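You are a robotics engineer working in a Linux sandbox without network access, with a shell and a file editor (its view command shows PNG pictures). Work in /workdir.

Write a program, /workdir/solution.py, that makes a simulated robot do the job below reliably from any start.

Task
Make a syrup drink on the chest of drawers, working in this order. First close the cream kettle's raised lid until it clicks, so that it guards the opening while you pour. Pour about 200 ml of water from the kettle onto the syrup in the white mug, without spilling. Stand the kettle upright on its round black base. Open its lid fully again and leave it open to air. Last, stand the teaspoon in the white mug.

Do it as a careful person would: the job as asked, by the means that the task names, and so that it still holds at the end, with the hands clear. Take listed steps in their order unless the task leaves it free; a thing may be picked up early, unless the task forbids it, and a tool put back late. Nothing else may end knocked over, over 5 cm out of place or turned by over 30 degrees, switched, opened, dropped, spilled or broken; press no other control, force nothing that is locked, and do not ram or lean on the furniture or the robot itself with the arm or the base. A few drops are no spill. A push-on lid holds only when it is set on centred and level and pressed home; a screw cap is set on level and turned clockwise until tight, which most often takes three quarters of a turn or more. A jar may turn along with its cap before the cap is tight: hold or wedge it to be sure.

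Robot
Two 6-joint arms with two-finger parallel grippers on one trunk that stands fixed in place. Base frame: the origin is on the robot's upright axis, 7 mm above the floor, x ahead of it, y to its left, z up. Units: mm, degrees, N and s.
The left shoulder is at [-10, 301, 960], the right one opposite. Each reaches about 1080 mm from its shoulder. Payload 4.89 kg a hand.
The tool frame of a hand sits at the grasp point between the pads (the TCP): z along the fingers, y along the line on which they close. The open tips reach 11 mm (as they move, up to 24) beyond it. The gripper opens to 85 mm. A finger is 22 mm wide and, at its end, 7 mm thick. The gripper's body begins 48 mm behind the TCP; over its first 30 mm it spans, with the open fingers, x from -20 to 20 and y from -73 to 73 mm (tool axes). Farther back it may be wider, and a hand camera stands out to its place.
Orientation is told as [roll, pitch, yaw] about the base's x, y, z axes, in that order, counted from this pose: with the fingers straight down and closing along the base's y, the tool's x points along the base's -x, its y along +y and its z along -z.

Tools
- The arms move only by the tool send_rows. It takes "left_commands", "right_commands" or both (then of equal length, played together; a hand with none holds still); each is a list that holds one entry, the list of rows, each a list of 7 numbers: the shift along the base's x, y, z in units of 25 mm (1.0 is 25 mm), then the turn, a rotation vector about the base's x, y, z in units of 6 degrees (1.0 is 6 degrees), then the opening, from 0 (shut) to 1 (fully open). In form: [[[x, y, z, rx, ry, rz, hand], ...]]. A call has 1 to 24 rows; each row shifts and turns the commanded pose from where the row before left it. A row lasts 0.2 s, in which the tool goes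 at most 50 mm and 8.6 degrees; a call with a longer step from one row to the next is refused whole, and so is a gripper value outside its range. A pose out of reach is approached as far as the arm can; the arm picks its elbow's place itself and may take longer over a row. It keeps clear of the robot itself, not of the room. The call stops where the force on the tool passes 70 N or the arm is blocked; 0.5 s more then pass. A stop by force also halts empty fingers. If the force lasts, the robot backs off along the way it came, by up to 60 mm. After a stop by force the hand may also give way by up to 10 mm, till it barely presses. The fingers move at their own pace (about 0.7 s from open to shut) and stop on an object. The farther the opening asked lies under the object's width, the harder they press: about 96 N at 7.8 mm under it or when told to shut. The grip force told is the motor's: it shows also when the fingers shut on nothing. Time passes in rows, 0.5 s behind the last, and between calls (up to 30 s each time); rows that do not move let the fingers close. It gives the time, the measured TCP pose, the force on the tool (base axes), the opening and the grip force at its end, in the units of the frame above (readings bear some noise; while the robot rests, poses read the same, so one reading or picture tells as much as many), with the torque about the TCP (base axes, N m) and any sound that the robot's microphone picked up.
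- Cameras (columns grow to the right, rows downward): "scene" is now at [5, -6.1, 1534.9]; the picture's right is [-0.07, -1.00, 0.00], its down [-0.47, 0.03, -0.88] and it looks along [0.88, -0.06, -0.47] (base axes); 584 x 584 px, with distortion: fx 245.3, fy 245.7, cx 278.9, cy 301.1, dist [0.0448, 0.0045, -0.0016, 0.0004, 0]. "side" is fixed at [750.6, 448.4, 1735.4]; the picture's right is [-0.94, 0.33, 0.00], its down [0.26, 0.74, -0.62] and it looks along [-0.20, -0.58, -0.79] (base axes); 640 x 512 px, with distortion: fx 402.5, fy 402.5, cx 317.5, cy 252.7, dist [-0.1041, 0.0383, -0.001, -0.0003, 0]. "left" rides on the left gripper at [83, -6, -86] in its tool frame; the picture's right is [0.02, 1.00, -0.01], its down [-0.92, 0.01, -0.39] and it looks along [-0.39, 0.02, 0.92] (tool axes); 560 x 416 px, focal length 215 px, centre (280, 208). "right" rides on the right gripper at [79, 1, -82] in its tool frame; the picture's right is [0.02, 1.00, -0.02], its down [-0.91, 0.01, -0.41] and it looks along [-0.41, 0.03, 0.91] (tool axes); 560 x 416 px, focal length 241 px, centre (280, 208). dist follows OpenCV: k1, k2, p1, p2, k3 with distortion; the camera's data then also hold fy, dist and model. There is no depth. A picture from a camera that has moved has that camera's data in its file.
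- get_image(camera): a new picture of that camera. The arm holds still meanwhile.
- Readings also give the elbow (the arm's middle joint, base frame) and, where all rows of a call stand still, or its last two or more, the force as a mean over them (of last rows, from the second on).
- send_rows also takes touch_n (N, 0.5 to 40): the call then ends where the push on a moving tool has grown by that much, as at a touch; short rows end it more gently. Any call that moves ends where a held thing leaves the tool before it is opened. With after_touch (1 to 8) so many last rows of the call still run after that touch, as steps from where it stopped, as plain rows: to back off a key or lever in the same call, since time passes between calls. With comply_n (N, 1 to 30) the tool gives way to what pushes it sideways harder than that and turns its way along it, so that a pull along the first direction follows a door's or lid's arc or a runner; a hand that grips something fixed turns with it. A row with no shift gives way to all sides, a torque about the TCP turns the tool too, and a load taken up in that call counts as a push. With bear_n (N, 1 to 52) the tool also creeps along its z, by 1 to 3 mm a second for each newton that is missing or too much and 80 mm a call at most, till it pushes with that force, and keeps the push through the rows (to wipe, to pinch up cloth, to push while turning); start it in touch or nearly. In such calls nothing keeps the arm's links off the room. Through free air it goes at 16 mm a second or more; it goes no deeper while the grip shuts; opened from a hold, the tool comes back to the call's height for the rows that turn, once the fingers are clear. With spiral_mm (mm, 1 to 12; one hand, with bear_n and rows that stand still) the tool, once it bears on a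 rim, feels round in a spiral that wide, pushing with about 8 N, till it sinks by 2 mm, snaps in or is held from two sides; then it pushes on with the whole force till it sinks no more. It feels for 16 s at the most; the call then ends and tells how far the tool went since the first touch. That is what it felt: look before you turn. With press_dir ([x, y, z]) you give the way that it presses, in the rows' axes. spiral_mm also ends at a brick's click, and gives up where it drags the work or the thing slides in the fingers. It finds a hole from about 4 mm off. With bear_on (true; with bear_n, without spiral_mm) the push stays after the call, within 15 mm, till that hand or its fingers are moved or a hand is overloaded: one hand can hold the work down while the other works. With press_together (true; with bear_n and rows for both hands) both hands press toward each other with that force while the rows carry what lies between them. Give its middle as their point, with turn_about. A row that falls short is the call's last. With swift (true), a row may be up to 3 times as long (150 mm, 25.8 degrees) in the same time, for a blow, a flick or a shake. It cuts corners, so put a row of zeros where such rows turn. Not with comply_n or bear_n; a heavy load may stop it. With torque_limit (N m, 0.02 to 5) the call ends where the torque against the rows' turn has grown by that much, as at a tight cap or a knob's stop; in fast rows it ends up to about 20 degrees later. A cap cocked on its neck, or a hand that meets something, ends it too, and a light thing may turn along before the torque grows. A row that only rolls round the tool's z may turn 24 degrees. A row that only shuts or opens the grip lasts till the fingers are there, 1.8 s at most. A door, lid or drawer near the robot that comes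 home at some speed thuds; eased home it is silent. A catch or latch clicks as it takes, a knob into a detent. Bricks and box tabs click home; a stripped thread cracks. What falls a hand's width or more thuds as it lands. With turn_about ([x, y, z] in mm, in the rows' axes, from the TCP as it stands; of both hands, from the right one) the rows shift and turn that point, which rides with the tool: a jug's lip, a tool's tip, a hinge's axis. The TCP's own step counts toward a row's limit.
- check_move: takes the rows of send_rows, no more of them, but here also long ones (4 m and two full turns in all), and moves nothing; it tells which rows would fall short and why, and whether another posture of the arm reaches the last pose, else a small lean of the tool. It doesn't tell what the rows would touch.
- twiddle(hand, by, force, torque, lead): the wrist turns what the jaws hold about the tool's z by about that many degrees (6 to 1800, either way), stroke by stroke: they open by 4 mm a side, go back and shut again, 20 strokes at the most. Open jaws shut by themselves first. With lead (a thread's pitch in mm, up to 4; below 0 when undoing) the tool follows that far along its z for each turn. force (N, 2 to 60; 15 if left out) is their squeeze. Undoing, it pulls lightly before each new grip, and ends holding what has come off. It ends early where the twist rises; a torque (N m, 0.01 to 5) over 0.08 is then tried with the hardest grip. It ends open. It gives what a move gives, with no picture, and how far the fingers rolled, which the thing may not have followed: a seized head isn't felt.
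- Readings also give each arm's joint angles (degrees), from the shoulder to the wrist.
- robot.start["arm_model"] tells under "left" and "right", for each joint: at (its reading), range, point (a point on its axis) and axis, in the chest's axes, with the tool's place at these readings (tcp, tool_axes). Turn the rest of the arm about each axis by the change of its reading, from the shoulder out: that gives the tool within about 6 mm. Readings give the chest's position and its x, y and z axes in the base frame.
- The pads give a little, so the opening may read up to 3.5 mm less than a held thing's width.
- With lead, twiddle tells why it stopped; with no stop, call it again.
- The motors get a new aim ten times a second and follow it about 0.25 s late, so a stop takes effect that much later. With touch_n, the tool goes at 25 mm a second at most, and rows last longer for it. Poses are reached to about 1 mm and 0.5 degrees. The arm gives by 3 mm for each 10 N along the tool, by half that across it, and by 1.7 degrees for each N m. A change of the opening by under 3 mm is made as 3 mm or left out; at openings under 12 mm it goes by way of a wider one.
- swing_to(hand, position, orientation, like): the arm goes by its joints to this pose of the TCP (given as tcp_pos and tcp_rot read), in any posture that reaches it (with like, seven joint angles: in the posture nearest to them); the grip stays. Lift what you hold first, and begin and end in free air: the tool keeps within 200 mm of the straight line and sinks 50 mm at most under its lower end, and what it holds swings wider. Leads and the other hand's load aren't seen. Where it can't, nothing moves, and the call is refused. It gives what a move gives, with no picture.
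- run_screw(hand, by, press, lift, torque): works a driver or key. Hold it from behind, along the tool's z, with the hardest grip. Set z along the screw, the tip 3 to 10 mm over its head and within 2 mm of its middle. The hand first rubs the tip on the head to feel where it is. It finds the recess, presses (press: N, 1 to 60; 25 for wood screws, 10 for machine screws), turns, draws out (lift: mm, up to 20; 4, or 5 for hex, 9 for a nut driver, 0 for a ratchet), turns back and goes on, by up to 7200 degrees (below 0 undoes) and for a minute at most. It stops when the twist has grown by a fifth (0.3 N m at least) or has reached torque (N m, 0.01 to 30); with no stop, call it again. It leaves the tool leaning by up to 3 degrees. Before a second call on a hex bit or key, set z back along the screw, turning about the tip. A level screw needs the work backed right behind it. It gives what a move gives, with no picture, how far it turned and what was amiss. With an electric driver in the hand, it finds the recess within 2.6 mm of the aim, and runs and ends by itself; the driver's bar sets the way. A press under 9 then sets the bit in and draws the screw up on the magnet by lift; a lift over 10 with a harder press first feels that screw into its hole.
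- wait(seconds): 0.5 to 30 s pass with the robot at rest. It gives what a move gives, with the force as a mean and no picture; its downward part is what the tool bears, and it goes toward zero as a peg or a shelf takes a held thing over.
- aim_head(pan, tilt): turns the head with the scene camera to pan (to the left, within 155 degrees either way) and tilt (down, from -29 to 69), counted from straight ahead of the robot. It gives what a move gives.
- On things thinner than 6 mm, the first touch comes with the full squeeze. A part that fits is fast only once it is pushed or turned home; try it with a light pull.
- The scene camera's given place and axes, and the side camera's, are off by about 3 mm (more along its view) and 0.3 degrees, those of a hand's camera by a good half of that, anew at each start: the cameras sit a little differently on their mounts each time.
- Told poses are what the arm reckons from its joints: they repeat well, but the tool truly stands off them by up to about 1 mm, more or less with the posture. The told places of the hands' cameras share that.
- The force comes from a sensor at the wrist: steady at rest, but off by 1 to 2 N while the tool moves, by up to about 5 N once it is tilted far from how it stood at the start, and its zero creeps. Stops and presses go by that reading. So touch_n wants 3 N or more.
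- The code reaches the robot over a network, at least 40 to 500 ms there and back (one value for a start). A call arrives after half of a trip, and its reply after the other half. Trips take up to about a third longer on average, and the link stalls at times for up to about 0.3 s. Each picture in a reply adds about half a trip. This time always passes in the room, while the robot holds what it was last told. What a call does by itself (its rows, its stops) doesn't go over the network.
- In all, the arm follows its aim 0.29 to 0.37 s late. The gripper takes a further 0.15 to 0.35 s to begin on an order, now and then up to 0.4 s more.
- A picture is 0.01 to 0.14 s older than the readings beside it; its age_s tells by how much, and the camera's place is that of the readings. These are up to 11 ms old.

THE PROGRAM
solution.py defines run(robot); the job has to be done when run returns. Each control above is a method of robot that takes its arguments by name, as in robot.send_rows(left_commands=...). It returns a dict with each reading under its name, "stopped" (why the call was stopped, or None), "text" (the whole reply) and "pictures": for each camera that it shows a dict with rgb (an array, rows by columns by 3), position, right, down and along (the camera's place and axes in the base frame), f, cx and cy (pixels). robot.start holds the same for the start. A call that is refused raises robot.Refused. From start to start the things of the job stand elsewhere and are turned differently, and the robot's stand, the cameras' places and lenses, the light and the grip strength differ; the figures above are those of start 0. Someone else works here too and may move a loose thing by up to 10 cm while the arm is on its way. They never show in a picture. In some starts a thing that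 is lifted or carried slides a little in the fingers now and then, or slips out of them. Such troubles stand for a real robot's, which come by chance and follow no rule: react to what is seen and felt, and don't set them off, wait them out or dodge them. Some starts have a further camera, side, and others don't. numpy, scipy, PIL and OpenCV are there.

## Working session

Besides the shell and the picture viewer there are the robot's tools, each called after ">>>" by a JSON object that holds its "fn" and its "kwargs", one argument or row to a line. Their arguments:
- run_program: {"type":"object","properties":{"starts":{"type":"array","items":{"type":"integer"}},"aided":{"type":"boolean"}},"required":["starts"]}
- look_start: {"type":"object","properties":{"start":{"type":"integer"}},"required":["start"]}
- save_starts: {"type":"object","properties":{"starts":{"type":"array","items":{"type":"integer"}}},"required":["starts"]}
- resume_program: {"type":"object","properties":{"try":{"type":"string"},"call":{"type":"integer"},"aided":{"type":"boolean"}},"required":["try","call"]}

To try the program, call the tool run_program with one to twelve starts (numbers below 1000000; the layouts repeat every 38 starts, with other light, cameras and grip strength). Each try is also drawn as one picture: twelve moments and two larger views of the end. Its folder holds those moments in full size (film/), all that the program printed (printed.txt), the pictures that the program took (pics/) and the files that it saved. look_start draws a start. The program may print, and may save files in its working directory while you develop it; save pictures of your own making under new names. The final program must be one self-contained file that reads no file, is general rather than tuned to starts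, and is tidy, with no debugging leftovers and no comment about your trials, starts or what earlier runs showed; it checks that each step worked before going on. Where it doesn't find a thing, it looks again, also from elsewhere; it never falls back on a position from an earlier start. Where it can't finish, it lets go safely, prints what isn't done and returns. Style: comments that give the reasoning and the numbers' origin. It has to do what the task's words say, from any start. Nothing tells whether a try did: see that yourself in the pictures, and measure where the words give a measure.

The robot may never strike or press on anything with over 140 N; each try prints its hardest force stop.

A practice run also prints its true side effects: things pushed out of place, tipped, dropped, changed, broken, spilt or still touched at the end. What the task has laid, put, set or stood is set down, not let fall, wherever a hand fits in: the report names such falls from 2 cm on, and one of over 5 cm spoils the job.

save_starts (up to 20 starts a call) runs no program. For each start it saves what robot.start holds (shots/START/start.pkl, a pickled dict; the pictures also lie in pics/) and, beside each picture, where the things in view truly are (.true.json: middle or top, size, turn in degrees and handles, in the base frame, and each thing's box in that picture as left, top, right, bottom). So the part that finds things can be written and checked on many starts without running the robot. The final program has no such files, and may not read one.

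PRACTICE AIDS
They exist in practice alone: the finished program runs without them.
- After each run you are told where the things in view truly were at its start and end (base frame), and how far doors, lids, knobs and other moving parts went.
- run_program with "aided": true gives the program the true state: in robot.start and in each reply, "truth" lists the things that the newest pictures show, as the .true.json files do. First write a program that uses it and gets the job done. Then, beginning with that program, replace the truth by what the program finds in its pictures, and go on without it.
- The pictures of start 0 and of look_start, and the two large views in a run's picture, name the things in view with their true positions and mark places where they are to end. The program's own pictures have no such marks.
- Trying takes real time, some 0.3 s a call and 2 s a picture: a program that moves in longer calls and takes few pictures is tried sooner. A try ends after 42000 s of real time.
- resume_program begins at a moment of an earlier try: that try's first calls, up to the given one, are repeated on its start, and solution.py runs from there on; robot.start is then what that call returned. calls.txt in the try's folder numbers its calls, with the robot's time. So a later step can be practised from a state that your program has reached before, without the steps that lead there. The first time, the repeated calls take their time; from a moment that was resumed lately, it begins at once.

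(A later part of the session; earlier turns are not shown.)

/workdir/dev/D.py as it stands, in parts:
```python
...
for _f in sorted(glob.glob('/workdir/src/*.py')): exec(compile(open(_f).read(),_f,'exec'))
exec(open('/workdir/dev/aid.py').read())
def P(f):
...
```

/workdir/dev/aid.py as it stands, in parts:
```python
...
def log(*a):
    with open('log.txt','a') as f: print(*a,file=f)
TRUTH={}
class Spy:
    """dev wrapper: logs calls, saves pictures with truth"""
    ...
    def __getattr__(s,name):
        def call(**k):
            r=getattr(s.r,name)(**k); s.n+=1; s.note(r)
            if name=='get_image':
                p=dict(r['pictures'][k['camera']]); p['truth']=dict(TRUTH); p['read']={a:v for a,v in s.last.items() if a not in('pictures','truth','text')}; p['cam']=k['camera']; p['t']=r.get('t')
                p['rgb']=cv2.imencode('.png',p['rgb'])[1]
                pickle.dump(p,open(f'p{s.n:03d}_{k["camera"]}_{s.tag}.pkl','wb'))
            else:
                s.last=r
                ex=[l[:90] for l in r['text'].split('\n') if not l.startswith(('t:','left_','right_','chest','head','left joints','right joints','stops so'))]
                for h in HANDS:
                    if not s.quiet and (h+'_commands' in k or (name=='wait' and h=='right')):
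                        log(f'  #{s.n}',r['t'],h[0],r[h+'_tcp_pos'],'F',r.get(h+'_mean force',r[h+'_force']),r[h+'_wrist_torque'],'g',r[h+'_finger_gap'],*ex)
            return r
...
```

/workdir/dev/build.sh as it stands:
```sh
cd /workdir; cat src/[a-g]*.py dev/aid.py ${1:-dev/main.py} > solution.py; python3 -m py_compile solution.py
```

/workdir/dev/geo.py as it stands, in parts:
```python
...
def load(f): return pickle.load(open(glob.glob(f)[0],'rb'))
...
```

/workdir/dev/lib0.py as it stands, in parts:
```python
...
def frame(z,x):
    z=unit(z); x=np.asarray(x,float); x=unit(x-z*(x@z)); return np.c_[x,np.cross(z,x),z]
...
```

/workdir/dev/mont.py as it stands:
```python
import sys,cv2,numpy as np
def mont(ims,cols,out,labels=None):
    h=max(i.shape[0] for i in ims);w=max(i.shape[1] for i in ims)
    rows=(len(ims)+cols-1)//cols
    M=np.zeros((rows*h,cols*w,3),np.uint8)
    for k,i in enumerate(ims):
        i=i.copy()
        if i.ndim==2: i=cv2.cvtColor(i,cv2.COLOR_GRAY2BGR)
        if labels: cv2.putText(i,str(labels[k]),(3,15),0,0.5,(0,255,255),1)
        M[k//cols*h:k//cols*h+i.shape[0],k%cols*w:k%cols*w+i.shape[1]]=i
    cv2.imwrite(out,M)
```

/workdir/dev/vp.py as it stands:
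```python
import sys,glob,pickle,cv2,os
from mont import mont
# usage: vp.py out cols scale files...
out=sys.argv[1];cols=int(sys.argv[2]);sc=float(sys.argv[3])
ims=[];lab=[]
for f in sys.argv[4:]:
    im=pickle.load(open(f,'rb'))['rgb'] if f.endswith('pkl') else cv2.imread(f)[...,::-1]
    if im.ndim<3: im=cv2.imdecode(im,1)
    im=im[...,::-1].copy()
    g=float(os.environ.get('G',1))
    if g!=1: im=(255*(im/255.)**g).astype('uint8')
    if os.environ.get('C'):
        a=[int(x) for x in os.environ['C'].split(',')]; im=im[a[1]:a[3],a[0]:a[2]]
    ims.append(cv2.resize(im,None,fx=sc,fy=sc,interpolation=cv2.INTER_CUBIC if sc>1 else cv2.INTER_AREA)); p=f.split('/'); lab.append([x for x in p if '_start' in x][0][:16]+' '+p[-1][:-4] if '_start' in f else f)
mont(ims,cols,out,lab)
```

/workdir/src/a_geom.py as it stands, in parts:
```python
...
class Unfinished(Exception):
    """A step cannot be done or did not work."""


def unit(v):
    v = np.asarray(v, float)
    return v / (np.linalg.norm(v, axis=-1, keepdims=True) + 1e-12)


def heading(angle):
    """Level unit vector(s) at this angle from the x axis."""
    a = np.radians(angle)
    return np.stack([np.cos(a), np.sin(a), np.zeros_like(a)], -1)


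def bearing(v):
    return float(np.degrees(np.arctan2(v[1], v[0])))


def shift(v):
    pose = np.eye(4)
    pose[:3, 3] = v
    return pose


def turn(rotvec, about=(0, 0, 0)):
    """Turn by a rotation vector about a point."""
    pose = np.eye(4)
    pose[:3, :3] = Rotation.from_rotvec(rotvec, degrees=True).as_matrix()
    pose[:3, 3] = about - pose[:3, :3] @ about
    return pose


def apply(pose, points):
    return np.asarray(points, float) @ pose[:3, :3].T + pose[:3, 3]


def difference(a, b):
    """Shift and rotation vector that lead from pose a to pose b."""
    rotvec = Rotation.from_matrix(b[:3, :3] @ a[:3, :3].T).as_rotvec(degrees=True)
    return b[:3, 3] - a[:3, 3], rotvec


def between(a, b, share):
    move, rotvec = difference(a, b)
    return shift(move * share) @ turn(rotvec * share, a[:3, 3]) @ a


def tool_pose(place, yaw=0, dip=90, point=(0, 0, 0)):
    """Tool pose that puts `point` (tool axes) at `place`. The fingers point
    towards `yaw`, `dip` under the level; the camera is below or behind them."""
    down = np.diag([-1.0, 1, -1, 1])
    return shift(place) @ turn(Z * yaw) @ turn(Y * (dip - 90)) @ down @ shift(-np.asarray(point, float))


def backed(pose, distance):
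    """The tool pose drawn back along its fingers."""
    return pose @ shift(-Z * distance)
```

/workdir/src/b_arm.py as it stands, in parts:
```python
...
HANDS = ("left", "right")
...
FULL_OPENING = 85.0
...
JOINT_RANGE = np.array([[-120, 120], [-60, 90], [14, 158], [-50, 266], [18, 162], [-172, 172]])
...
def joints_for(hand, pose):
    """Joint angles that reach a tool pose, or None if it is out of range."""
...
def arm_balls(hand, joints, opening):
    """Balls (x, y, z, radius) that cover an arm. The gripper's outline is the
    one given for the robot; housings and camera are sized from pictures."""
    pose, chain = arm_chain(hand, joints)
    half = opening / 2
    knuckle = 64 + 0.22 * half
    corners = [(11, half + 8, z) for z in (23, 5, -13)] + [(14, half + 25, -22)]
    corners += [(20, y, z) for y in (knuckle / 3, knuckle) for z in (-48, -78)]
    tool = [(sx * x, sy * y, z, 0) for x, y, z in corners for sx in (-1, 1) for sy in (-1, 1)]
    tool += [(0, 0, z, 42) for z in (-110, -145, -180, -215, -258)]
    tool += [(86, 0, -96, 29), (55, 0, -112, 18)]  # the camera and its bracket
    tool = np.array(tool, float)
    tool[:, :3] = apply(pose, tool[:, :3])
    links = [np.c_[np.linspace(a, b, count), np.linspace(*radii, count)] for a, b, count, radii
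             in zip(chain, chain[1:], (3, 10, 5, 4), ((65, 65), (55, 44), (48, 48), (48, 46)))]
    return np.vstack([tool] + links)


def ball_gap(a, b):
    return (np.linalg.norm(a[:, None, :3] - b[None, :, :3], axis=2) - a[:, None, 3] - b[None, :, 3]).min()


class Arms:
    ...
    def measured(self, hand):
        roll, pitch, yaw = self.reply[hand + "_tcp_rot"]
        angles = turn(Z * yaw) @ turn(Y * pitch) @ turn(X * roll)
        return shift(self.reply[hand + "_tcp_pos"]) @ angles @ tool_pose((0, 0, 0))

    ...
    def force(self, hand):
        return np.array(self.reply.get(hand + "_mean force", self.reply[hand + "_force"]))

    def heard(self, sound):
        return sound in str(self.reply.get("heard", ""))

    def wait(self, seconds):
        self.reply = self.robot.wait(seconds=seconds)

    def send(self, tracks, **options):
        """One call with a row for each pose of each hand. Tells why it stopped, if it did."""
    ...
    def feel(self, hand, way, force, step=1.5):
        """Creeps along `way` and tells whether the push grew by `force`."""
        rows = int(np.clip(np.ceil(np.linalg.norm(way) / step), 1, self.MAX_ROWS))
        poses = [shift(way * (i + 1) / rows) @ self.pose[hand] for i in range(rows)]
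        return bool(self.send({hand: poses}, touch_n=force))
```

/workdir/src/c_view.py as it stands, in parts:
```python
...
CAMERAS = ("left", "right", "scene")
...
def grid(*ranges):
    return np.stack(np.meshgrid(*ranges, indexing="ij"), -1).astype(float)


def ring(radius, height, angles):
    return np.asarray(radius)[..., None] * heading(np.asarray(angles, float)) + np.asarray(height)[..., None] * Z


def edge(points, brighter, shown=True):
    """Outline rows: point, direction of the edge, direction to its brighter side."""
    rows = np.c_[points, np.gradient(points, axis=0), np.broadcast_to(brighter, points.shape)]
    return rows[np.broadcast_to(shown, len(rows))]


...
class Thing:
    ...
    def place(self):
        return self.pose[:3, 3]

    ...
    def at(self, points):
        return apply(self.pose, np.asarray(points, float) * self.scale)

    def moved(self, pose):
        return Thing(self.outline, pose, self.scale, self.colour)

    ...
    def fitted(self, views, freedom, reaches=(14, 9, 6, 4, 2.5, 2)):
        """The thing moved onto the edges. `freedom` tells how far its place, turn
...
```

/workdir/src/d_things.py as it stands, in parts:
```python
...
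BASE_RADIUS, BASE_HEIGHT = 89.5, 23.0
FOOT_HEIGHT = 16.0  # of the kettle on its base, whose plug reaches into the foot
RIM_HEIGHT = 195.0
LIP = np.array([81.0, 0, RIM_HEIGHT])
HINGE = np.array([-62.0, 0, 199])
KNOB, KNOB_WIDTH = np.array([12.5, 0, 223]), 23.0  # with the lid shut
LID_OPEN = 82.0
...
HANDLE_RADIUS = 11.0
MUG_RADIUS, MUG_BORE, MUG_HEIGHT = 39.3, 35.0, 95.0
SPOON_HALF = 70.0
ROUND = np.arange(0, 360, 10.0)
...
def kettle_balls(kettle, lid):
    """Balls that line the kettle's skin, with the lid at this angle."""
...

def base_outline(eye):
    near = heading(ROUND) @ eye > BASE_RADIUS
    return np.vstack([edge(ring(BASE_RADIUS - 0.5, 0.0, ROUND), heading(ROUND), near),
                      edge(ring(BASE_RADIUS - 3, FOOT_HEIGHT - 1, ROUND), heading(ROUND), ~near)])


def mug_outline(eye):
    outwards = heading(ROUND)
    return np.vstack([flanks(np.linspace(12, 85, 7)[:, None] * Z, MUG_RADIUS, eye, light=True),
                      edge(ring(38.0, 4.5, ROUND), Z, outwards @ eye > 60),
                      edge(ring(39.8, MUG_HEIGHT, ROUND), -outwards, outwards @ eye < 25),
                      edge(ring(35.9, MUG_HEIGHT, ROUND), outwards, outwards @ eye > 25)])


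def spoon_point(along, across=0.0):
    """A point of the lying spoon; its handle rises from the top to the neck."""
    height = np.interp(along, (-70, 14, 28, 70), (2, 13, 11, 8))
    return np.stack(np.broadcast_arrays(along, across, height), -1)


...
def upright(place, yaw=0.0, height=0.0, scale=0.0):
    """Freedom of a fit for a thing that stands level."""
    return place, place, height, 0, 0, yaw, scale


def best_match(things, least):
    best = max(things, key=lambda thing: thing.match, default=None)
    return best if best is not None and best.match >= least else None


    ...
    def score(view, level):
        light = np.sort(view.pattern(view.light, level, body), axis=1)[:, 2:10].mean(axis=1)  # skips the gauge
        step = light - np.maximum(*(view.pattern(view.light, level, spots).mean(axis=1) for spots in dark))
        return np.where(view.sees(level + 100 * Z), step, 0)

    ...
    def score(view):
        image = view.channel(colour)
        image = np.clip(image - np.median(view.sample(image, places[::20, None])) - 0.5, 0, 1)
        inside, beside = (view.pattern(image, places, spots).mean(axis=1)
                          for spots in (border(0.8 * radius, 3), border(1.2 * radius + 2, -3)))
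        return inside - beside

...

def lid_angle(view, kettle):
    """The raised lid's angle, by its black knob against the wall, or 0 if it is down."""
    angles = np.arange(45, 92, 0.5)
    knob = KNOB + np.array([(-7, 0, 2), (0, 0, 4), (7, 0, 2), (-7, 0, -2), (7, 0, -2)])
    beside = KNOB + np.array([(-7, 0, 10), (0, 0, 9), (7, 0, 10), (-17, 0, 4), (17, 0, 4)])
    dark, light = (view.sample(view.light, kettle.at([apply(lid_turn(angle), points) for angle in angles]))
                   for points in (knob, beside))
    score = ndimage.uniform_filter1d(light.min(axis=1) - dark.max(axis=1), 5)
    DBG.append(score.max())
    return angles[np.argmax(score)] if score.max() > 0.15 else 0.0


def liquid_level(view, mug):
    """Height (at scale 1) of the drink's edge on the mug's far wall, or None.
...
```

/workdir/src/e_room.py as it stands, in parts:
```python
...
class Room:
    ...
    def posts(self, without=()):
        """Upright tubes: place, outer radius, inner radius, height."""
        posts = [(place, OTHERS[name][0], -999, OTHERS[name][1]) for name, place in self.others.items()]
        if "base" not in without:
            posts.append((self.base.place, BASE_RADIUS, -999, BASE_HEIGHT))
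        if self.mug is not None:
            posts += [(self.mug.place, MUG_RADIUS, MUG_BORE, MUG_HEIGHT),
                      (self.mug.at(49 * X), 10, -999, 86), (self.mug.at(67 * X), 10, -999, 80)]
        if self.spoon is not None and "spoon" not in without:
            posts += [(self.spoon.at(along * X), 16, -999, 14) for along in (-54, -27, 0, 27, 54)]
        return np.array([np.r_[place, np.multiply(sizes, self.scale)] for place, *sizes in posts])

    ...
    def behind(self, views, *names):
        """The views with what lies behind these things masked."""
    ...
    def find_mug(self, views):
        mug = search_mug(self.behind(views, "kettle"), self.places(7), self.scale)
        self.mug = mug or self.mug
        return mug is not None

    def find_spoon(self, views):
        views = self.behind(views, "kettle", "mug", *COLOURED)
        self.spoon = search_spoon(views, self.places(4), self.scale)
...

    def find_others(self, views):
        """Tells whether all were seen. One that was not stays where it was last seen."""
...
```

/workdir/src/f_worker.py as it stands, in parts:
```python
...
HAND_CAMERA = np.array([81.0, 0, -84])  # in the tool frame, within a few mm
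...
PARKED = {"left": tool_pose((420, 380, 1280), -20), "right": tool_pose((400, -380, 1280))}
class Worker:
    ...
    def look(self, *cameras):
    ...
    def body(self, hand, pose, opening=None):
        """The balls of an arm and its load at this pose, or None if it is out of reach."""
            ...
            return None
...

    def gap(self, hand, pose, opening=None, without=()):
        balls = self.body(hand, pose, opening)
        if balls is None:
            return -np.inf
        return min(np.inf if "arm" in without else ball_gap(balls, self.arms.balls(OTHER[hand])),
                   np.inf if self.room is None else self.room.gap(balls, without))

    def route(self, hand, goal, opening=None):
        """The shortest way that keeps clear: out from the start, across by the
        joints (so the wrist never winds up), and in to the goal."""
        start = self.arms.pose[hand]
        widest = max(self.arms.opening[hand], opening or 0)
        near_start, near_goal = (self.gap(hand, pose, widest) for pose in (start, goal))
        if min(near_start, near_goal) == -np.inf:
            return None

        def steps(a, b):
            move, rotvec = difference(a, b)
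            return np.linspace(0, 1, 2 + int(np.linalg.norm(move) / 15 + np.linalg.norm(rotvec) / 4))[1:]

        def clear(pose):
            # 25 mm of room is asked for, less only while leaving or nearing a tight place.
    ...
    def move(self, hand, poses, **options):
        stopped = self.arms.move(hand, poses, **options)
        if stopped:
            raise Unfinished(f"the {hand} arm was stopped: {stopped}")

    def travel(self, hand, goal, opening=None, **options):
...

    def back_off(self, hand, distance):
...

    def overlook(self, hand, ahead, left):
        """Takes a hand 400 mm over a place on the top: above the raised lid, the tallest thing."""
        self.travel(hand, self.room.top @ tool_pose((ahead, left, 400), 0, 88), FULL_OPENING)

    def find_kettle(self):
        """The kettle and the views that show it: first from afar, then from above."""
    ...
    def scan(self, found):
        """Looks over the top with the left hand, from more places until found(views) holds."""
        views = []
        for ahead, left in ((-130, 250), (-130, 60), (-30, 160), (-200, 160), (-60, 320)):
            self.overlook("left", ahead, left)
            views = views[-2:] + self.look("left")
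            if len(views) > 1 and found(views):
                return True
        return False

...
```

>>> {"fn": "resume_program", "kwargs": {
  "try": "009_start2",
  "call": 68,
  "aided": true
}}

```text
start 2: the program ran to its end; ended at 162 s after 74 calls; force stops 0; side effects: kettle tipped; kettle is still touched; picture: runs/010_start2/film.png
truly, at the start (base frame, mm): kettle lid middle [742.0, -316.0, 1060.0], turned to 82.0 degrees (shut 0.0, open 82.0); kettle middle [744.0, -295.0, 905.0], turned -96.0 degrees; mug middle [747.0, -41.0, 839.0], turned -76.0 degrees; kettle base middle [747.0, -264.0, 804.0], turned -96.0 degrees; teaspoon middle [825.0, 252.0, 800.0], turned -68.0 degrees
truly, at the end (base frame, mm): kettle lid middle [743.0, -41.0, 974.0], turned to -0.0 degrees (shut 0.0, open 82.0); kettle middle [731.0, -141.0, 991.0], turned -103.0 degrees; mug middle [747.0, -41.0, 839.0], turned -76.0 degrees; kettle base middle [747.0, -264.0, 804.0], turned -96.0 degrees; teaspoon middle [825.0, 252.0, 800.0], turned -68.0 degrees; kettle switch middle [628.0, -207.0, 1005.0], turned to -0.0 degrees (shut 0.0, open 14.0); flask cup middle [910.0, -19.0, 1021.0], turned -110.0 degrees; tumbler middle [705.0, 164.0, 838.0], turned -58.0 degrees; vacuum flask middle [910.0, -19.0, 917.0], turned -110.0 degrees; kettle base plug middle [1020.0, -170.0, 1009.0], turned -96.0 degrees; lid middle [985.0, 235.0, 898.0], turned -71.0 degrees; kettle base cord middle [948.0, -186.0, 836.0]; lid middle [947.0, -375.0, 999.0], turned -134.0 degrees; tea tin middle [985.0, 235.0, 848.0], turned -71.0 degrees; water bottle middle [947.0, -375.0, 897.0], turned -134.0 degrees; top chest drawer middle [739.0, -74.0, 674.0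], slid to 0.0 (shut 0.0, open 337.0)
truly, parts that move: kettle lid turns from 0 (shut) to 82 (open) degrees: 82 at the start, -0 to 82 on the way, -0 at the end; kettle switch turns from 0 (shut) to 14 (open) degrees: 0 at the start, 0 to 0 on the way, -0 at the end; top chest drawer slides from 0 (shut) to 337 (open) mm: 0 at the start, 0 to 0 on the way, 0 at the end
```

```bash
cd /workdir; cat runs/010*/log.txt; C=170,45,310,165 python3 dev/vp.py /tmp/a.png 7 1.7 runs/010*/*.pkl $(ls runs/009_start2/*left_pour.pkl | tail -10 | head -7)
```

```text
tilt 72
t 88.7 93.0 1590 [ 0  0 -2 -4  2]
level 10.7 0.9 [-0.4 -0.5 -0. ] 0.75
tilt 75
t 94.7 107.5 1590 [12  0  2 -1 -4 -1  2  0  1  0 -1 -1 -3]
level 14.6 0.9 [-0.6 -0.4 -0. ] 0.8
tilt 78
t 108.9 121.7 1600 [  0   0 -14 -20 -24 -29 -35 -41 -42 -42 -45 -47 -48]
level 30.6 0.82 [-0.5 -0.5 -0. ] 0.78
tilt 81
t 123.3 136.1 1520 [  9   0 -27 -35 -45 -48 -52 -55 -56 -58 -56 -54 -55]
level 48.8 0.87 [-0.6 -0.4 -0. ] 0.71
tilt 84
t 137.6 150.4 1490 [ 21   0 -13 -22 -29 -34 -37 -40 -42 -40 -40 -42 -44]
level 63.8 0.87 [-0.2 -0.6 -0. ] 0.61
t 151.9 155.2 1400 [13  0  3  2]
level 63.5 0.87 [-0.5 -0.4  0. ] 0.55
t 157.0 162.3 1420 [26  0  0 -2 -2 -3]
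level 64.5 0.84 [-0.4 -0.5  0. ] 0.46
```

View /tmp/a.png

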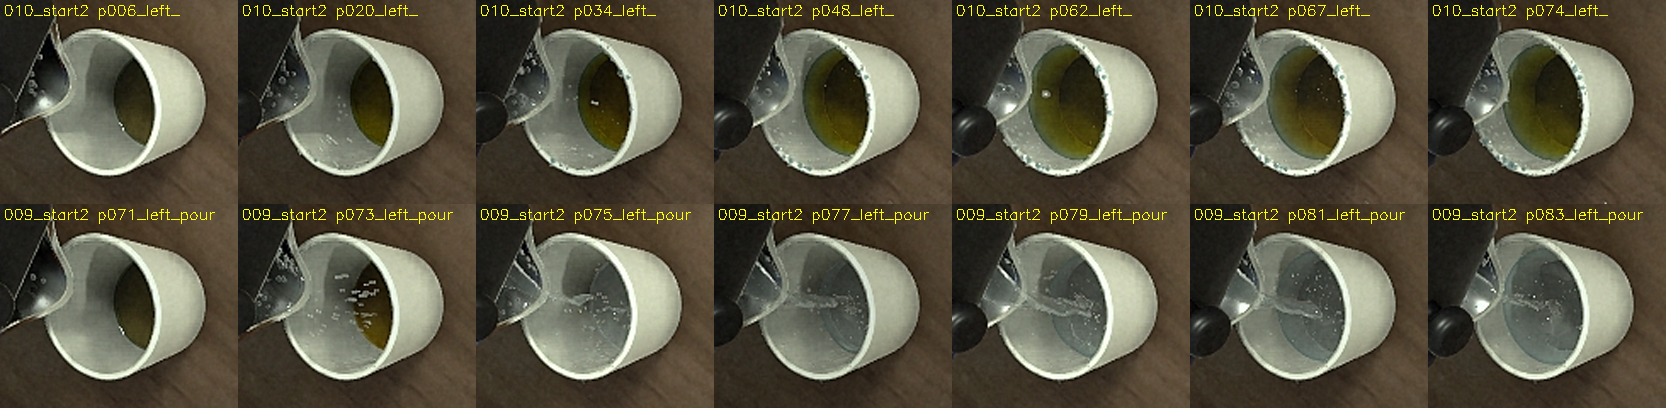

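```bash
cd /workdir && python3 - <<'E'
s=open('src/b_arm.py').read()
s=s.replace('''    tool += [(0, 0, z, 42) for z''','''    inside = [(half + 4, z, 4) for z in (19, 7, -5)] + [(half + 12, -25, 12), (knuckle - 19, -62, 19), (18, -64, 20)]
    tool += [(0, sy * y, z, radius) for y, z, radius in inside for sy in (-1, 1)]
    tool += [(0, 0, z, 42) for z''')
open('src/b_arm.py','w').write(s)
s=open('src/a_geom.py').read()
s=s.replace('''did not work."""

''','''did not work."""


class Disturbed(Unfinished):
    """A thing was moved or slipped: the step can be taken up again after a new look."""

''',1)
open('src/a_geom.py','w').write(s)
s=open('src/f_worker.py').read()
s=s.replace("if min(near_start, near_goal) == -np.inf:","if near_start == -np.inf or near_goal < -3:")
s=s.replace('raise Unfinished(f"the {hand} arm was stopped','raise Disturbed(f"the {hand} arm was stopped')
s=s.replace('''    def overlook(self, hand, ahead, left):
        """Takes a hand 400 mm over a place on the top: above the raised lid, the tallest thing."""
        self.travel(hand, ''','''    def overlook(self, ahead=-130, left=100):
        """Takes the left hand 400 mm over a place on the top: above the raised lid, the tallest thing."""
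        self.travel("left", ''').replace('self.overlook("left", ahead, left)','self.overlook(ahead, left)')
open('src/f_worker.py','w').write(s)
s=open('src/d_things.py').read()
a=s.index("def base_outline"); b=s.index("def mug_outline")
s=s[:a]+'''def base_outline(eye):
    near = heading(ROUND) @ eye > BASE_RADIUS
    return np.vstack([edge(ring(BASE_RADIUS - 0.5, 0.0, ROUND), heading(ROUND), near),
                      edge(ring(BASE_RADIUS - 3, FOOT_HEIGHT - 1, ROUND), heading(ROUND), ~near)])


'''+s[b:]
s=s.replace("return angles[np.argmax(score)] if score.max() > 0.15 else 0.0","return angles[np.argmax(score)] + 2.5 if score.max() > 0.15 else 0.0")
s=s.replace('''def lid_angle(''','''def search_base(views, base):
    """The base's round edge, within the 100 mm that it may have been moved."""
    def fit(offset):
        return base.moved(shift(offset) @ base.pose).fitted(views, upright(15))

    same = fit((0, 0, 0))
    DBG.append((same.match, same.place - base.place))
    if same.match > 0.65:
        return same
    offsets = grid(np.arange(-108, 109, 24), np.arange(-108, 109, 24), 0).reshape(-1, 3)
    return best_match([fit(offset) for offset in offsets], 0.65)


def lid_angle(''')
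open('src/d_things.py','w').write(s)
E
cat > src/g_job.py <<'E'
# ---------------------------------------------------------------------------
# The job. The right hand works the lid and carries the kettle; the left hand
# watches the mug, steadies the kettle and sets the spoon.
# ---------------------------------------------------------------------------

WATER = 200.0  # ml
ML_PER_DEGREE = 21.0  # what the running kettle gives for more tilt, from its length and bore
POUR_TILTS = np.arange(40.0, 101, 5)  # filled to its top mark, it would run from about 50 degrees on
GRIP_POINT = np.array([-122.5, 0, 132])  # high on the handle's straight part
SAG_PER_MM = 2.1  # degrees that the handle turns between the 22 mm pads as it prises them apart
KETTLE_OPENING, SPOON_OPENING = 50.0, 26.0


class Job(Worker):
    def __init__(self, robot):
        super().__init__(robot)
        self.open_reading = None  # what the camera makes of the fully raised lid
        self.hold = None  # the held kettle's pose in the right tool's frame, without sag
        self.tight_gap = self.worst_sag = 0.0
        self.seat = None  # the kettle's pose on its base
        self.syrup = None  # the level in the mug before pouring
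        self.poured = 0.0
        self.pour_yaw = None
        self.spoon_place = None  # the tool's pose where the held spoon was taken

    # --- The lid -------------------------------------------------------------

    def knob_grip(self, angle):
        """The fingertips on the knob, from the robot's side. Dipping 35 degrees
        clears the lid, and keeps the wrist off the wall when the lid is up."""
        kettle = self.room.kettle
        shut = tool_pose(KNOB * kettle.scale, -90, 35, (4, 0, 14))
        return kettle.pose @ turn(-Y * angle, HINGE * kettle.scale) @ shut

    def swing_lid(self, angle, spin=25):
        self.move("right", [self.knob_grip(step) for step in np.linspace(self.room.lid, angle, 30)], spin=spin)
        self.room.lid = angle

    def take(self, grip, distance, width):
        """Grips a part of the kettle, after a last look from `distance` short of it."""
        kettle = self.room.kettle
        self.travel("right", backed(grip, distance), KETTLE_OPENING)
        seen = kettle.fitted(self.look(*CAMERAS), upright(10, 5, 2))
        log('take', round(seen.match, 2), seen.at(GRIP_POINT) - kettle.at(GRIP_POINT))
        if seen.match < 0.55 or np.linalg.norm(seen.at(GRIP_POINT) - kettle.at(GRIP_POINT)) > 7:
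            raise Disturbed("the kettle was moved")
        self.move("right", [grip], speed=60)
        if abs(self.arms.grip("right", 0) - width * kettle.scale) > 5:
            raise Disturbed("the fingers missed the kettle")

    def leave_kettle(self, distance=60):
        self.arms.grip("right", KETTLE_OPENING - 3)
        self.hold = None
        self.back_off("right", distance)

    def read_lid(self):
        self.travel("right", backed(self.knob_grip(LID_OPEN), 60), KETTLE_OPENING)
        angle = lid_angle(*self.look("right"), self.room.kettle)
        log('lid', angle, round(DBG[-1], 2))
        return angle

    def close_lid(self):
        reading = self.read_lid()
        if reading > LID_OPEN - 6:  # within the camera's error of the stop
            self.open_reading, reading = reading, LID_OPEN
        self.room.lid = max(reading, 3.0)  # the lid rests on its catch at 3 degrees
        self.take(self.knob_grip(self.room.lid), 60, KNOB_WIDTH)
        # On the catch, each degree asked for (1.3 mm at the knob) pushes about 3 N harder.
        for angle in np.arange(min(self.room.lid, 4), -12, -1.5):
            self.swing_lid(angle)
            if self.arms.heard("click"):
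                self.room.lid = 0.0
                self.leave_kettle()  # without easing up first, which could pull the catch open
                return
        raise Disturbed("the lid did not click")

    def open_lid(self):
        self.take(self.knob_grip(self.room.lid), 60, KNOB_WIDTH)
        if self.room.lid < 10:
            self.unlatch()
        self.swing_lid(LID_OPEN - 3)
        self.arms.send({"right": [self.knob_grip(LID_OPEN + more) for more in np.arange(-2.5, 4, 0.5)]}, touch_n=4)
        self.room.lid = LID_OPEN
        self.leave_kettle()
        if self.read_lid() < (self.open_reading or LID_OPEN - 2) - 2.5:
            raise Disturbed("the lid is not fully open")

    def unlatch(self):
        """The catch may hold more than the kettle weighs, so the shut left
        fingers hold it down by the spout's rim while the knob is lifted."""
        kettle = self.room.kettle
        rests = [kettle.pose @ tool_pose(np.array([64, 18, RIM_HEIGHT]) * kettle.scale, yaw, dip, (11, 0, 16))
                 for dip in (28, 20, 38) for yaw in (180, 170, -170, 160, -160)]
        rest = max(rests, key=lambda pose: min(self.gap("left", pose, 0, ("kettle",)), 15))
        log('rests', [round(max(-99, self.gap("left", pose, 0, ("kettle",)))) for pose in rests])
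        clear = shift(15 * Z) @ backed(rest, 50)
        self.travel("left", clear, 0)
        self.move("left", [shift(8 * Z) @ rest], speed=60)
        free = self.arms.force("left")[2]
        for depth in np.arange(0, 15, 2.0):
            self.move("left", [shift(-depth * Z) @ rest], speed=20)
            if self.arms.force("left")[2] - free > 8:
                break
        self.swing_lid(10, spin=3)
        self.move("left", [shift(8 * Z) @ rest, clear], speed=60)
        self.overlook()

    # --- Carrying the kettle -------------------------------------------------

    def handle_grip(self):
        """From the robot's side and nearly level, so that pouring is a roll of
        the wrist. The handle leans by 3.4 degrees."""
        point = GRIP_POINT * self.room.scale
        return self.room.kettle.pose @ turn(3.4 * Y, point) @ tool_pose(point, -90, 12, (0, 0, 3))

    def sag(self):
        """The kettle's weight prises a weak grip open, and it hangs forward by this angle."""
        return SAG_PER_MM * max(self.arms.gap("right") - self.tight_gap, 0)

    def nod(self, angle):
        return turn(angle * Y, GRIP_POINT * self.room.scale)

    def tool_for(self, pose):
        return pose @ np.linalg.inv(self.hold @ self.nod(self.sag()))

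    def held_balls(self, pose):
        """The room that the kettle takes at this pose, however it may sag on the way. From
        55 degrees on its weight hangs under the grip, and it sags no more."""
        kettle = self.room.kettle.moved(pose)
        nods = (-self.sag(), self.worst_sag - self.sag()) if kettle.tilt < 55 else (-self.sag(), 0)
        return np.vstack([kettle_balls(kettle.moved(pose @ self.nod(nod)), 0) for nod in set(np.round(nods))])

    def carry(self, poses, speed=90, spin=18):
        """Moves the held kettle through these poses of its own."""
        stopped = self.arms.move("right", [self.tool_for(pose) for pose in poses], speed, spin)
        self.worst_sag = max(self.worst_sag, self.sag())
        self.room.kettle.pose = self.arms.pose["right"] @ self.hold @ self.nod(self.sag())
        if self.arms.gap("right") < HANDLE_RADIUS:
            self.hold = None
            raise Disturbed("the kettle slipped out of the hand")
        if stopped:
            raise Disturbed(f"the kettle was stopped: {stopped}")

    def see_hold(self, views):
        """Measures how the kettle now sits in the hand; tells whether it was seen."""
        kettle = self.room.kettle
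        seen = kettle.fitted(views, (12, 12, 12, 6, 6, 6, 0))
        if seen.match < 0.65:  # it has slid further than one fit reaches
            slides = [turn(side * axis, GRIP_POINT * kettle.scale) for axis in (X, Y, Z) for side in (-8, 8)]
            guesses = [seen] + [kettle.moved(kettle.pose @ slide) for slide in slides + [shift(-15 * Z)]]
            seen = best_match([guess.fitted(views, (12, 12, 12, 6, 6, 6, 0)) for guess in guesses], 0.5)
        if seen is None:
            log('hold not seen')
            return False
        log('hold', round(seen.match, 2), *difference(kettle.pose, seen.pose), HOLDERR(seen))
        kettle.pose = seen.pose
        self.hold = np.linalg.inv(self.arms.pose["right"]) @ seen.pose @ self.nod(-self.sag())
        return True

    def kettle_way(self, goal):
        """Poses that lead to the goal as low as the things in between allow."""
        middle = shift(100 * Z)
        poses = [between(self.room.kettle.pose @ middle, goal @ middle, share) @ shift(-100 * Z)
                 for share in np.linspace(0, 1, 21)]
        rises = [self.room.rise(self.held_balls(pose), 14) for pose in poses]
        rises = ndimage.uniform_filter1d(ndimage.maximum_filter1d(rises, 5), 3)
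        return [shift(rise * Z) @ pose for rise, pose in zip(rises, poses)] + [goal]

    def lift_kettle(self):
        self.overlook()
        self.take(self.handle_grip(), 85, 2 * HANDLE_RADIUS)
        self.tight_gap = self.arms.gap("right")
        self.hold = np.linalg.inv(self.arms.pose["right"]) @ self.room.kettle.pose
        # The seat is measured just as the kettle will be on its return, so the cameras' errors cancel.
        self.see_hold(self.look(*CAMERAS))
        start = self.room.kettle.pose
        if self.seat is None:
            self.seat = start
        for rise in (4, 8, 12, 16, 22, 28, 28, 28):  # short steps keep it level on the base's plug as it sags
            if self.room.kettle.place[2] < start[2, 3] + 26:
                self.carry([shift(rise * Z) @ start], speed=30)

    def carry_home(self):
        """Rights the kettle and holds it just over its base."""
        tilts = POUR_TILTS[POUR_TILTS < self.room.kettle.tilt - 3]
        if len(tilts):
            self.carry([self.pour_pose(self.pour_yaw, tilt) for tilt in tilts[::-1]])
        self.carry(self.kettle_way(shift(28 * Z) @ self.seat))

    def lower_kettle(self):
        self.carry([shift(12 * Z) @ self.seat], speed=30)
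        for _ in range(3):  # the noise of the force may end a try early
            if self.room.kettle.place[2] > self.seat[2, 3] + 2:
                self.arms.feel("right", (self.seat[2, 3] - 7 - self.room.kettle.place[2]) * Z, 8, step=1.0)
                self.room.kettle.pose = self.arms.pose["right"] @ self.hold @ self.nod(self.sag())
        self.leave_kettle(85)

    def seat_kettle(self):
        room = self.room
        if self.hold is None:
            self.lift_kettle()
        self.carry_home()
        self.overlook()
        views = self.look(*CAMERAS)
        self.see_hold(views)
        base = search_base(room.behind(views, "kettle", "mug", "bottle"), room.base)
        log('base', *DBG[-1])
        if base is not None and np.linalg.norm(base.place - room.base.place) > 7:
            self.seat, room.base = shift(base.place - room.base.place) @ self.seat, base
            self.carry_home()
        for _ in range(4):
            self.carry([shift(18 * Z) @ self.seat], speed=40)
            self.see_hold(self.look(*CAMERAS))
            move, rotvec = difference(room.kettle.pose, shift(18 * Z) @ self.seat)
            if np.linalg.norm(move) < 2.5 and np.linalg.norm(rotvec) < 1.5:
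                break
        self.lower_kettle()
        seen = room.kettle.fitted(self.look(*CAMERAS), (8, 8, 8, 4, 4, 4, 0))
        off = seen.place - self.seat[:3, 3]
        log('seat', round(seen.match, 2), *difference(self.seat, seen.pose))
        # A foot that has missed the plug stands 7 mm higher, or leans by 3 degrees.
        if seen.match < 0.55 or np.linalg.norm(off[:2]) > 8 or off[2] > 4 or seen.tilt > 2.5:
            raise Disturbed("the kettle does not sit on its base")
        room.kettle.pose = shift(room.base.at(FOOT_HEIGHT * Z)) @ turn(Z * seen.yaw)

    # --- Pouring -------------------------------------------------------------

    def pour_pose(self, yaw, tilt):
        """The lip just over the rim, short of the middle: the stream runs on by itself."""
        lip = self.room.mug.at(MUG_HEIGHT * Z) + 6 * Z - 15 * heading(yaw)
        pose = shift(lip) @ turn(Z * yaw) @ turn(Y * tilt) @ shift(-LIP * self.room.scale)
        return shift(self.room.rise(self.held_balls(pose), 9) * Z) @ pose

    def plan_pour(self):
        """The spout's direction that lets the lip come lowest, with room for the arm."""
        natural = bearing(self.room.top[:3, 1])

        def merit(yaw):
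            poses = [self.pour_pose(yaw, tilt) for tilt in POUR_TILTS]
            way = self.kettle_way(poses[0])
            gap = min(self.gap("right", pose @ np.linalg.inv(self.hold), 2 * HANDLE_RADIUS, ("kettle", "arm"))
                      for pose in way + poses)
            height = np.mean([self.room.kettle.moved(pose).at(LIP)[2] for pose in poses[6:]])
            return min(gap, 25) - height - 0.2 * abs(yaw - natural) if gap > 5 else -np.inf

        best, yaw = max((merit(yaw), yaw) for yaw in natural + np.arange(-60, 61, 10))
        if best == -np.inf:
            raise Unfinished("the kettle cannot be brought to the mug")
        return yaw

    def watch_mug(self, kettle_poses):
        """Sets the left camera clear of the kettle's way, 30 degrees off the
        mug's axis: from there it sees the far wall down to the syrup."""
        room, rim = self.room, self.room.mug.at(MUG_HEIGHT * Z)
        arms = [self.body("right", pose @ np.linalg.inv(self.hold), 2 * HANDLE_RADIUS) for pose in kettle_poses]
        swept = np.vstack(arms + [self.held_balls(pose) for pose in kettle_poses])
        options = []
        for side, distance, yaw, lean in itertools.product((45, 20, 70, 0, -30), (230, 270, 320),
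                                                           range(-120, 61, 30), (15, 30)):
            sight = -unit(heading(self.pour_yaw + side) + np.sqrt(3) * Z)
            eye = rim - distance * sight
            pose = turn(lean * unit(np.cross(-Z, sight)), eye) @ tool_pose(eye, yaw, 95, HAND_CAMERA)
            x, _, z = sight @ pose[:3, :3]
            balls = self.body("left", pose, FULL_OPENING)
            if balls is not None and -0.38 < x / z < -0.03:  # between the picture's edge and the fingers
                line_of_sight = np.c_[np.linspace(eye, rim - 90 * sight, 6), np.zeros(6)]
                gap = min(ball_gap(balls, swept), room.gap(np.vstack([balls, line_of_sight])))
                options.append((min(gap, 35) - distance / 20 - abs(side - 45) / 12 - abs(yaw) / 60, gap, pose))
        for _, gap, pose in sorted(options, key=lambda option: -option[0])[:6]:
            if gap > 12 and self.route("left", pose, FULL_OPENING):
                log('watch', round(gap))
                self.travel("left", pose, FULL_OPENING)
                return
        raise Unfinished("there is no place from which to watch the mug")

    def read_level(self):
        """The level in the mug; None while a stream runs, for that washes the colour out."""
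        view, = self.room.behind(self.look("left"), "kettle")
        mug = self.room.mug.fitted([view], upright(6), (9, 6, 4, 2.5, 2))
        if mug.match < 0.5 or np.linalg.norm(mug.place - self.room.mug.place) > 7:
            log('mug', mug.match, mug.place - self.room.mug.place)
            raise Disturbed("the mug was moved")
        self.room.mug = mug
        level = liquid_level(view, mug)
        log('level', round(self.room.kettle.tilt, 1), level and round(level, 1), round(mug.match, 2), round(DBG[-1], 2))
        return level

    def measure_water(self):
        for _ in range(3):
            level = self.read_level()
            if level is not None:
                if self.syrup is None:
                    self.syrup = level
                self.poured = (level - self.syrup) * np.pi * MUG_BORE**2 * self.room.scale**3 / 1000
                log('poured', round(self.poured))
                return
            self.arms.wait(0.5)
        raise Disturbed("the level in the mug cannot be seen")

    def tip(self, tilt, spin=6):
        tilts = np.linspace(self.room.kettle.tilt, tilt, 4)[1:]
        self.carry([self.pour_pose(self.pour_yaw, step) for step in tilts], spin=spin)

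    def let_run(self, amount):
        """Holds still for 4 s, or until this much will have run out. The wrist
        weighs to 2 ml at rest but only to 30 ml across a move, so it counts from
        the first reading on. About 12 ml leave before that one, and the stream
        lasts for another one and a half readings after the last."""
        start, weights = self.arms.reply["t"], []
        while self.arms.reply["t"] < start + 4:
            self.arms.wait(0.5)
            weights.append(-self.arms.force("right")[2] / 9.81e-3)
            if len(weights) > 1 and 12 + weights[0] - weights[-1] + 1.5 * (weights[-2] - weights[-1]) > amount:
                break
        log('ran', round(amount), (weights[0] - np.array(weights)).round())

    def bring_kettle(self):
        if self.hold is None:
            self.lift_kettle()
        self.see_hold(self.look(*CAMERAS))
        self.pour_yaw = self.plan_pour()
        poses = [self.pour_pose(self.pour_yaw, tilt) for tilt in POUR_TILTS]
        self.watch_mug(self.kettle_way(poses[0])[::3] + poses[::2])
        self.measure_water()
        WEIGH(self)
        for share in (0.5, 1):  # with a look at the mug half way
            way = self.kettle_way(self.pour_pose(self.pour_yaw, POUR_TILTS[0]))
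            self.carry(way[:int(share * len(way))])
            self.read_level()
        if not self.see_hold(self.look(*CAMERAS)):
            raise Disturbed("the kettle is not seen in the hand")

    def pour(self):
        """Tilts until the water runs, then pours in portions. After each the
        kettle tips back a little, so that the stream stops and the level shows."""
        self.bring_kettle()
        tilt, running, dry = 45.0, False, self.read_level()
        while self.poured < WATER - 12:
            before, missing = self.poured, WATER - self.poured
            needed = missing / (ML_PER_DEGREE * self.room.scale**3)
            step = min(needed, 5) if running else min(needed / 2, 5 if tilt < 64 else 3)
            tilt += step
            if tilt > POUR_TILTS[-1]:
                raise Unfinished(f"the kettle is empty after {self.poured:.0f} ml")
            self.tip(tilt)
            if not running:
                level = self.read_level()
                if level is not None and level < (dry or self.syrup) + 2:
                    self.see_hold(self.look(*HANDS))
                    continue
                # The water began to run during this step or just before: go on to two thirds of the way.
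                tilt += 0.65 * needed - step
                missing *= 0.6
                self.tip(tilt)
            self.let_run(missing)
            self.tip(tilt - 7, spin=20)
            self.measure_water()
            self.see_hold(self.look(*HANDS))
            running = running or self.poured > before + 10
        self.carry_home()
        self.measure_water()
        WEIGH(self)

    # --- The spoon -----------------------------------------------------------

    def spoon_stands(self, grip):
        """Tool poses that stand the spoon, taken at `grip`, on the mug's floor; the best first."""
        room, stands = self.room, []
        tip = spoon_point(SPOON_HALF) * room.scale
        for yaw, slope in itertools.product(range(0, 360, 15), (72, 84)):
            foot = room.mug.at(6 * Z) + 45 * np.cos(np.radians(slope)) * heading(yaw)
            pose = shift(foot) @ turn(Z * yaw) @ turn(Y * slope) @ shift(-tip) @ grip
            gap = min(self.gap("left", shift(rise * Z) @ pose, SPOON_OPENING - 6, ("spoon", "load")) for rise in (0, 115))
            if gap > 4:
                joints = joints_for("left", pose)
                spare = np.minimum(joints - JOINT_RANGE[:, 0], JOINT_RANGE[:, 1] - joints).min()
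                arm = self.gap("left", pose, SPOON_OPENING, ("spoon", "load", "mug"))
                stands.append((min(gap, 12) + min(arm, 35) / 2 + min(spare, 30) / 5, pose))
        return sorted(stands, key=lambda stand: -stand[0])

    def plan_spoon_grip(self):
        """The tool's pose in the spoon's frame. The fingers' rear corner meets the
        top 42 mm behind the spoon's middle, so that they end above the drink. They
        lean towards the bowl, and to the side only where a neighbour is close."""
        spoon, options = self.room.spoon, []
        for lean, cant, flip in itertools.product((20, 8, 32, -5), (0, -6, 6, -12, 12), (180, 0)):
            grip = turn(X * cant) @ tool_pose(-42 * spoon.scale * X, 0, 90 - lean, (11, 0, 24)) @ turn(Z * flip)
            gap = min(self.gap("left", backed(spoon.pose @ grip, distance), SPOON_OPENING, ("spoon", "top"))
                      for distance in (0, 35, 70, 110))
            if gap > -3:
                options.append((min(gap, 25) - abs(lean - 14) / 5 - 0.8 * abs(cant), grip, (lean, cant, flip, round(gap))))
        options = sorted(options, key=lambda option: -option[0])[:12]
        options = [(merit + stand[0], grip, dbg) for merit, grip, dbg in options for stand in self.spoon_stands(grip)[:1]]
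        if not options:
            raise Unfinished("there is no room to take the spoon")
        log('grip', max(options, key=lambda option: option[0])[::2])
        return max(options, key=lambda option: option[0])[1]

    def pick_spoon(self):
        room = self.room
        if not self.scan(lambda seen: room.find_mug(seen) and room.find_spoon(seen)):
            raise Unfinished("the spoon was not found")
        grip = self.plan_spoon_grip()
        self.travel("left", backed(room.spoon.pose @ grip, 110), KETTLE_OPENING)
        for distance in (110, 45):
            self.move("left", [backed(room.spoon.pose @ grip, distance)], speed=80)
            seen = room.spoon.fitted(self.look("left"), upright(4, 3, 1), (8, 6, 4, 2.5, 2))
            log('spoon', round(seen.match, 2), *difference(room.spoon.pose, seen.pose))
            if seen.match < 0.5 or np.linalg.norm(seen.place - room.spoon.place) > 8:
                raise Disturbed("the spoon was moved")
            room.spoon = seen
        self.move("left", [shift(7 * Z) @ room.spoon.pose @ grip], speed=50, opening=SPOON_OPENING)
        for _ in range(3):  # the noise of the force may end a try early
            above = self.arms.pose["left"][2, 3] - (room.spoon.pose @ grip)[2, 3]
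            if above > 3:
                self.arms.feel("left", -(above + 8) * Z, 5, step=1.0)
        self.move("left", [shift(0.6 * Z) @ self.arms.measured("left")])  # the tips go that much further as they shut
        self.spoon_place = self.arms.pose["left"]
        self.arms.grip("left", 0)
        self.move("left", [backed(self.spoon_place, 40)], speed=50)
        if not 3 < self.arms.gap("left") < 13:
            raise Disturbed("the fingers missed the spoon")
        middles = apply(np.linalg.inv(grip), spoon_point(np.linspace(-60, 56, 6)) * room.scale)
        self.load["left"], room.spoon = np.c_[middles, np.full(6, 14)], None
        return grip

    def stand_spoon(self):
        room = self.room
        self.travel("right", PARKED["right"], FULL_OPENING)
        grip = self.pick_spoon()
        for _ in range(3):
            stands = [pose for _, pose in self.spoon_stands(grip)[:8]]
            stand = next((pose for pose in stands if self.route("left", shift(115 * Z) @ pose)), None)
            if stand is None:
                raise Disturbed("the spoon cannot be brought to the mug")
            self.travel("left", shift(115 * Z) @ stand)
            views, aim = self.look(*CAMERAS), room.mug.place
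            mug = room.mug.fitted(room.behind(views, "kettle"), upright(6), (9, 6, 4, 2.5, 2))
            log('mug', round(mug.match, 2), mug.place - aim)
            if mug.match > 0.55 and np.linalg.norm(mug.place - aim) < 7:
                break
            if not room.find_mug(views):
                raise Disturbed("the mug was moved")
        else:
            raise Disturbed("the mug does not stay in place")
        self.move("left", [shift(105 * Z) @ stand])
        self.arms.feel("left", -93 * Z, 6, step=5.0)
        if self.arms.pose["left"][2, 3] > stand[2, 3] + 25:
            raise Disturbed("the spoon met the mug's rim")
        self.arms.feel("left", (stand[2, 3] - 5 - self.arms.pose["left"][2, 3]) * Z, 3, step=1.0)
        self.drop_spoon()
        self.travel("left", tool_pose(room.mug.at(MUG_HEIGHT * Z) + (-20, 0, 220)), FULL_OPENING)
        self.look("left")
        self.overlook()
        self.look("left")

    def drop_spoon(self):
        self.arms.grip("left", SPOON_OPENING - 6)
        self.load["left"], self.spoon_place = np.zeros((0, 4)), None
        self.back_off("left", 70)

    # --- Order and trouble -----------------------------------------------------

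    def recover(self, step):
        """Frees the hands as far as needed and looks at everything anew."""
        room = self.room
        if step == self.stand_spoon:
            self.let_go()
        elif self.hold is not None:
            self.carry_home()
            self.scan(lambda seen: room.find_mug(seen) and room.find_others(seen))
        else:
            self.let_go()
            room.kettle, _ = self.find_kettle()
            reading = self.read_lid()
            room.lid = reading and min(reading + LID_OPEN - (self.open_reading or LID_OPEN), LID_OPEN)

    def let_go(self):
        """Sets down what is held where it came from, and opens the hands."""
        if self.hold is not None:
            self.carry_home()
            self.lower_kettle()
        elif self.arms.opening["right"] < KETTLE_OPENING + 1:
            self.leave_kettle()
        if self.spoon_place is not None and self.arms.gap("left") > 3:
            self.travel("left", backed(self.spoon_place, 40))
            self.move("left", [shift(Z) @ self.spoon_place], speed=40)
        if self.spoon_place is not None:
            self.drop_spoon()

    def work(self):
        steps = [(self.survey, "find the things"), (self.close_lid, "close the lid"), (self.pour, "pour the water"),
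                 (self.seat_kettle, "stand the kettle on its base"), (self.open_lid, "open the lid"),
                 (self.stand_spoon, "stand the spoon in the mug")]
        steps = [s for s in steps if s[0].__name__ not in SKIP]
        try:
            while steps:
                self.insist(steps[0][0])
                steps.pop(0)
        except (Unfinished, self.robot.Refused) as trouble:
            print(f"Not done: {', '.join(name for _, name in steps)} ({trouble}).")
            self.let_go()
        for hand in HANDS:
            self.travel(hand, PARKED[hand], FULL_OPENING)

    def insist(self, step, tries=5):
        for left in reversed(range(tries)):
            try:
                log('==', step.__name__); self.robot.tag = step.__name__[:5]
                return step()
            except Disturbed as trouble:
                print(f"Again: {trouble}.")
                if not left or self.room is None:
                    raise
                self.recover(step)


E
python3 - <<'E'
s=open('/workdir/src/f_worker.py').read()
s=s.replace('''        balls = self.body(hand, pose, opening)
        if balls is None:
            return -np.inf
''','''        balls = self.body(hand, pose, opening)
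        if balls is None:
            return -np.inf
        if "load" in without:
            balls = balls[:len(balls) - len(self.load[hand])]
''')
open('/workdir/src/f_worker.py','w').write(s)
s=open('/workdir/src/e_room.py').read()
s=s.replace('''        if self.mug is not None:
            posts''','''        if self.mug is not None and "mug" not in without:
            posts''').replace('''        if "base" not in without:
            posts.append((self.base.place, BASE_RADIUS, -999, BASE_HEIGHT))''','''        posts.append((self.base.place, BASE_RADIUS, -999, BASE_HEIGHT))''')
open('/workdir/src/e_room.py','w').write(s)
s=open('/workdir/dev/aid.py').read()
s=s.replace("r[h+'_wrist_torque'],'g',r[h+'_finger_gap'],","'g',r[h+'_finger_gap'],round(r[h+'_gripper_force']),")
open('/workdir/dev/aid.py','w').write(s)
E
cat > dev/main.py <<'E'
DBG=[]
SKIP=('pour','seat_kettle')
def HOLDERR(seen):
    k=TRUTH.get('kettle')
    return k and ((seen.at((-32,0,97.5))-k['centre']).round().tolist(),round(seen.tilt-k['tilt'],1))
def WEIGH(job,n=0):
    if not n: return
    A=job.arms; p=A.pose['right']; w=[]; job.robot.quiet=True
    for i in range(n):
        A.send({'right':[shift(Z*2)@p,p,p,p,p]}); w.append(-A.force('right')[2])
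    job.robot.quiet=False; log('WEIGH',round(np.mean(w),2),round(np.std(w),2))
def run(robot):
    Job(Spy(robot)).work()
E
sh dev/build.sh
```

```text
(no output)
```

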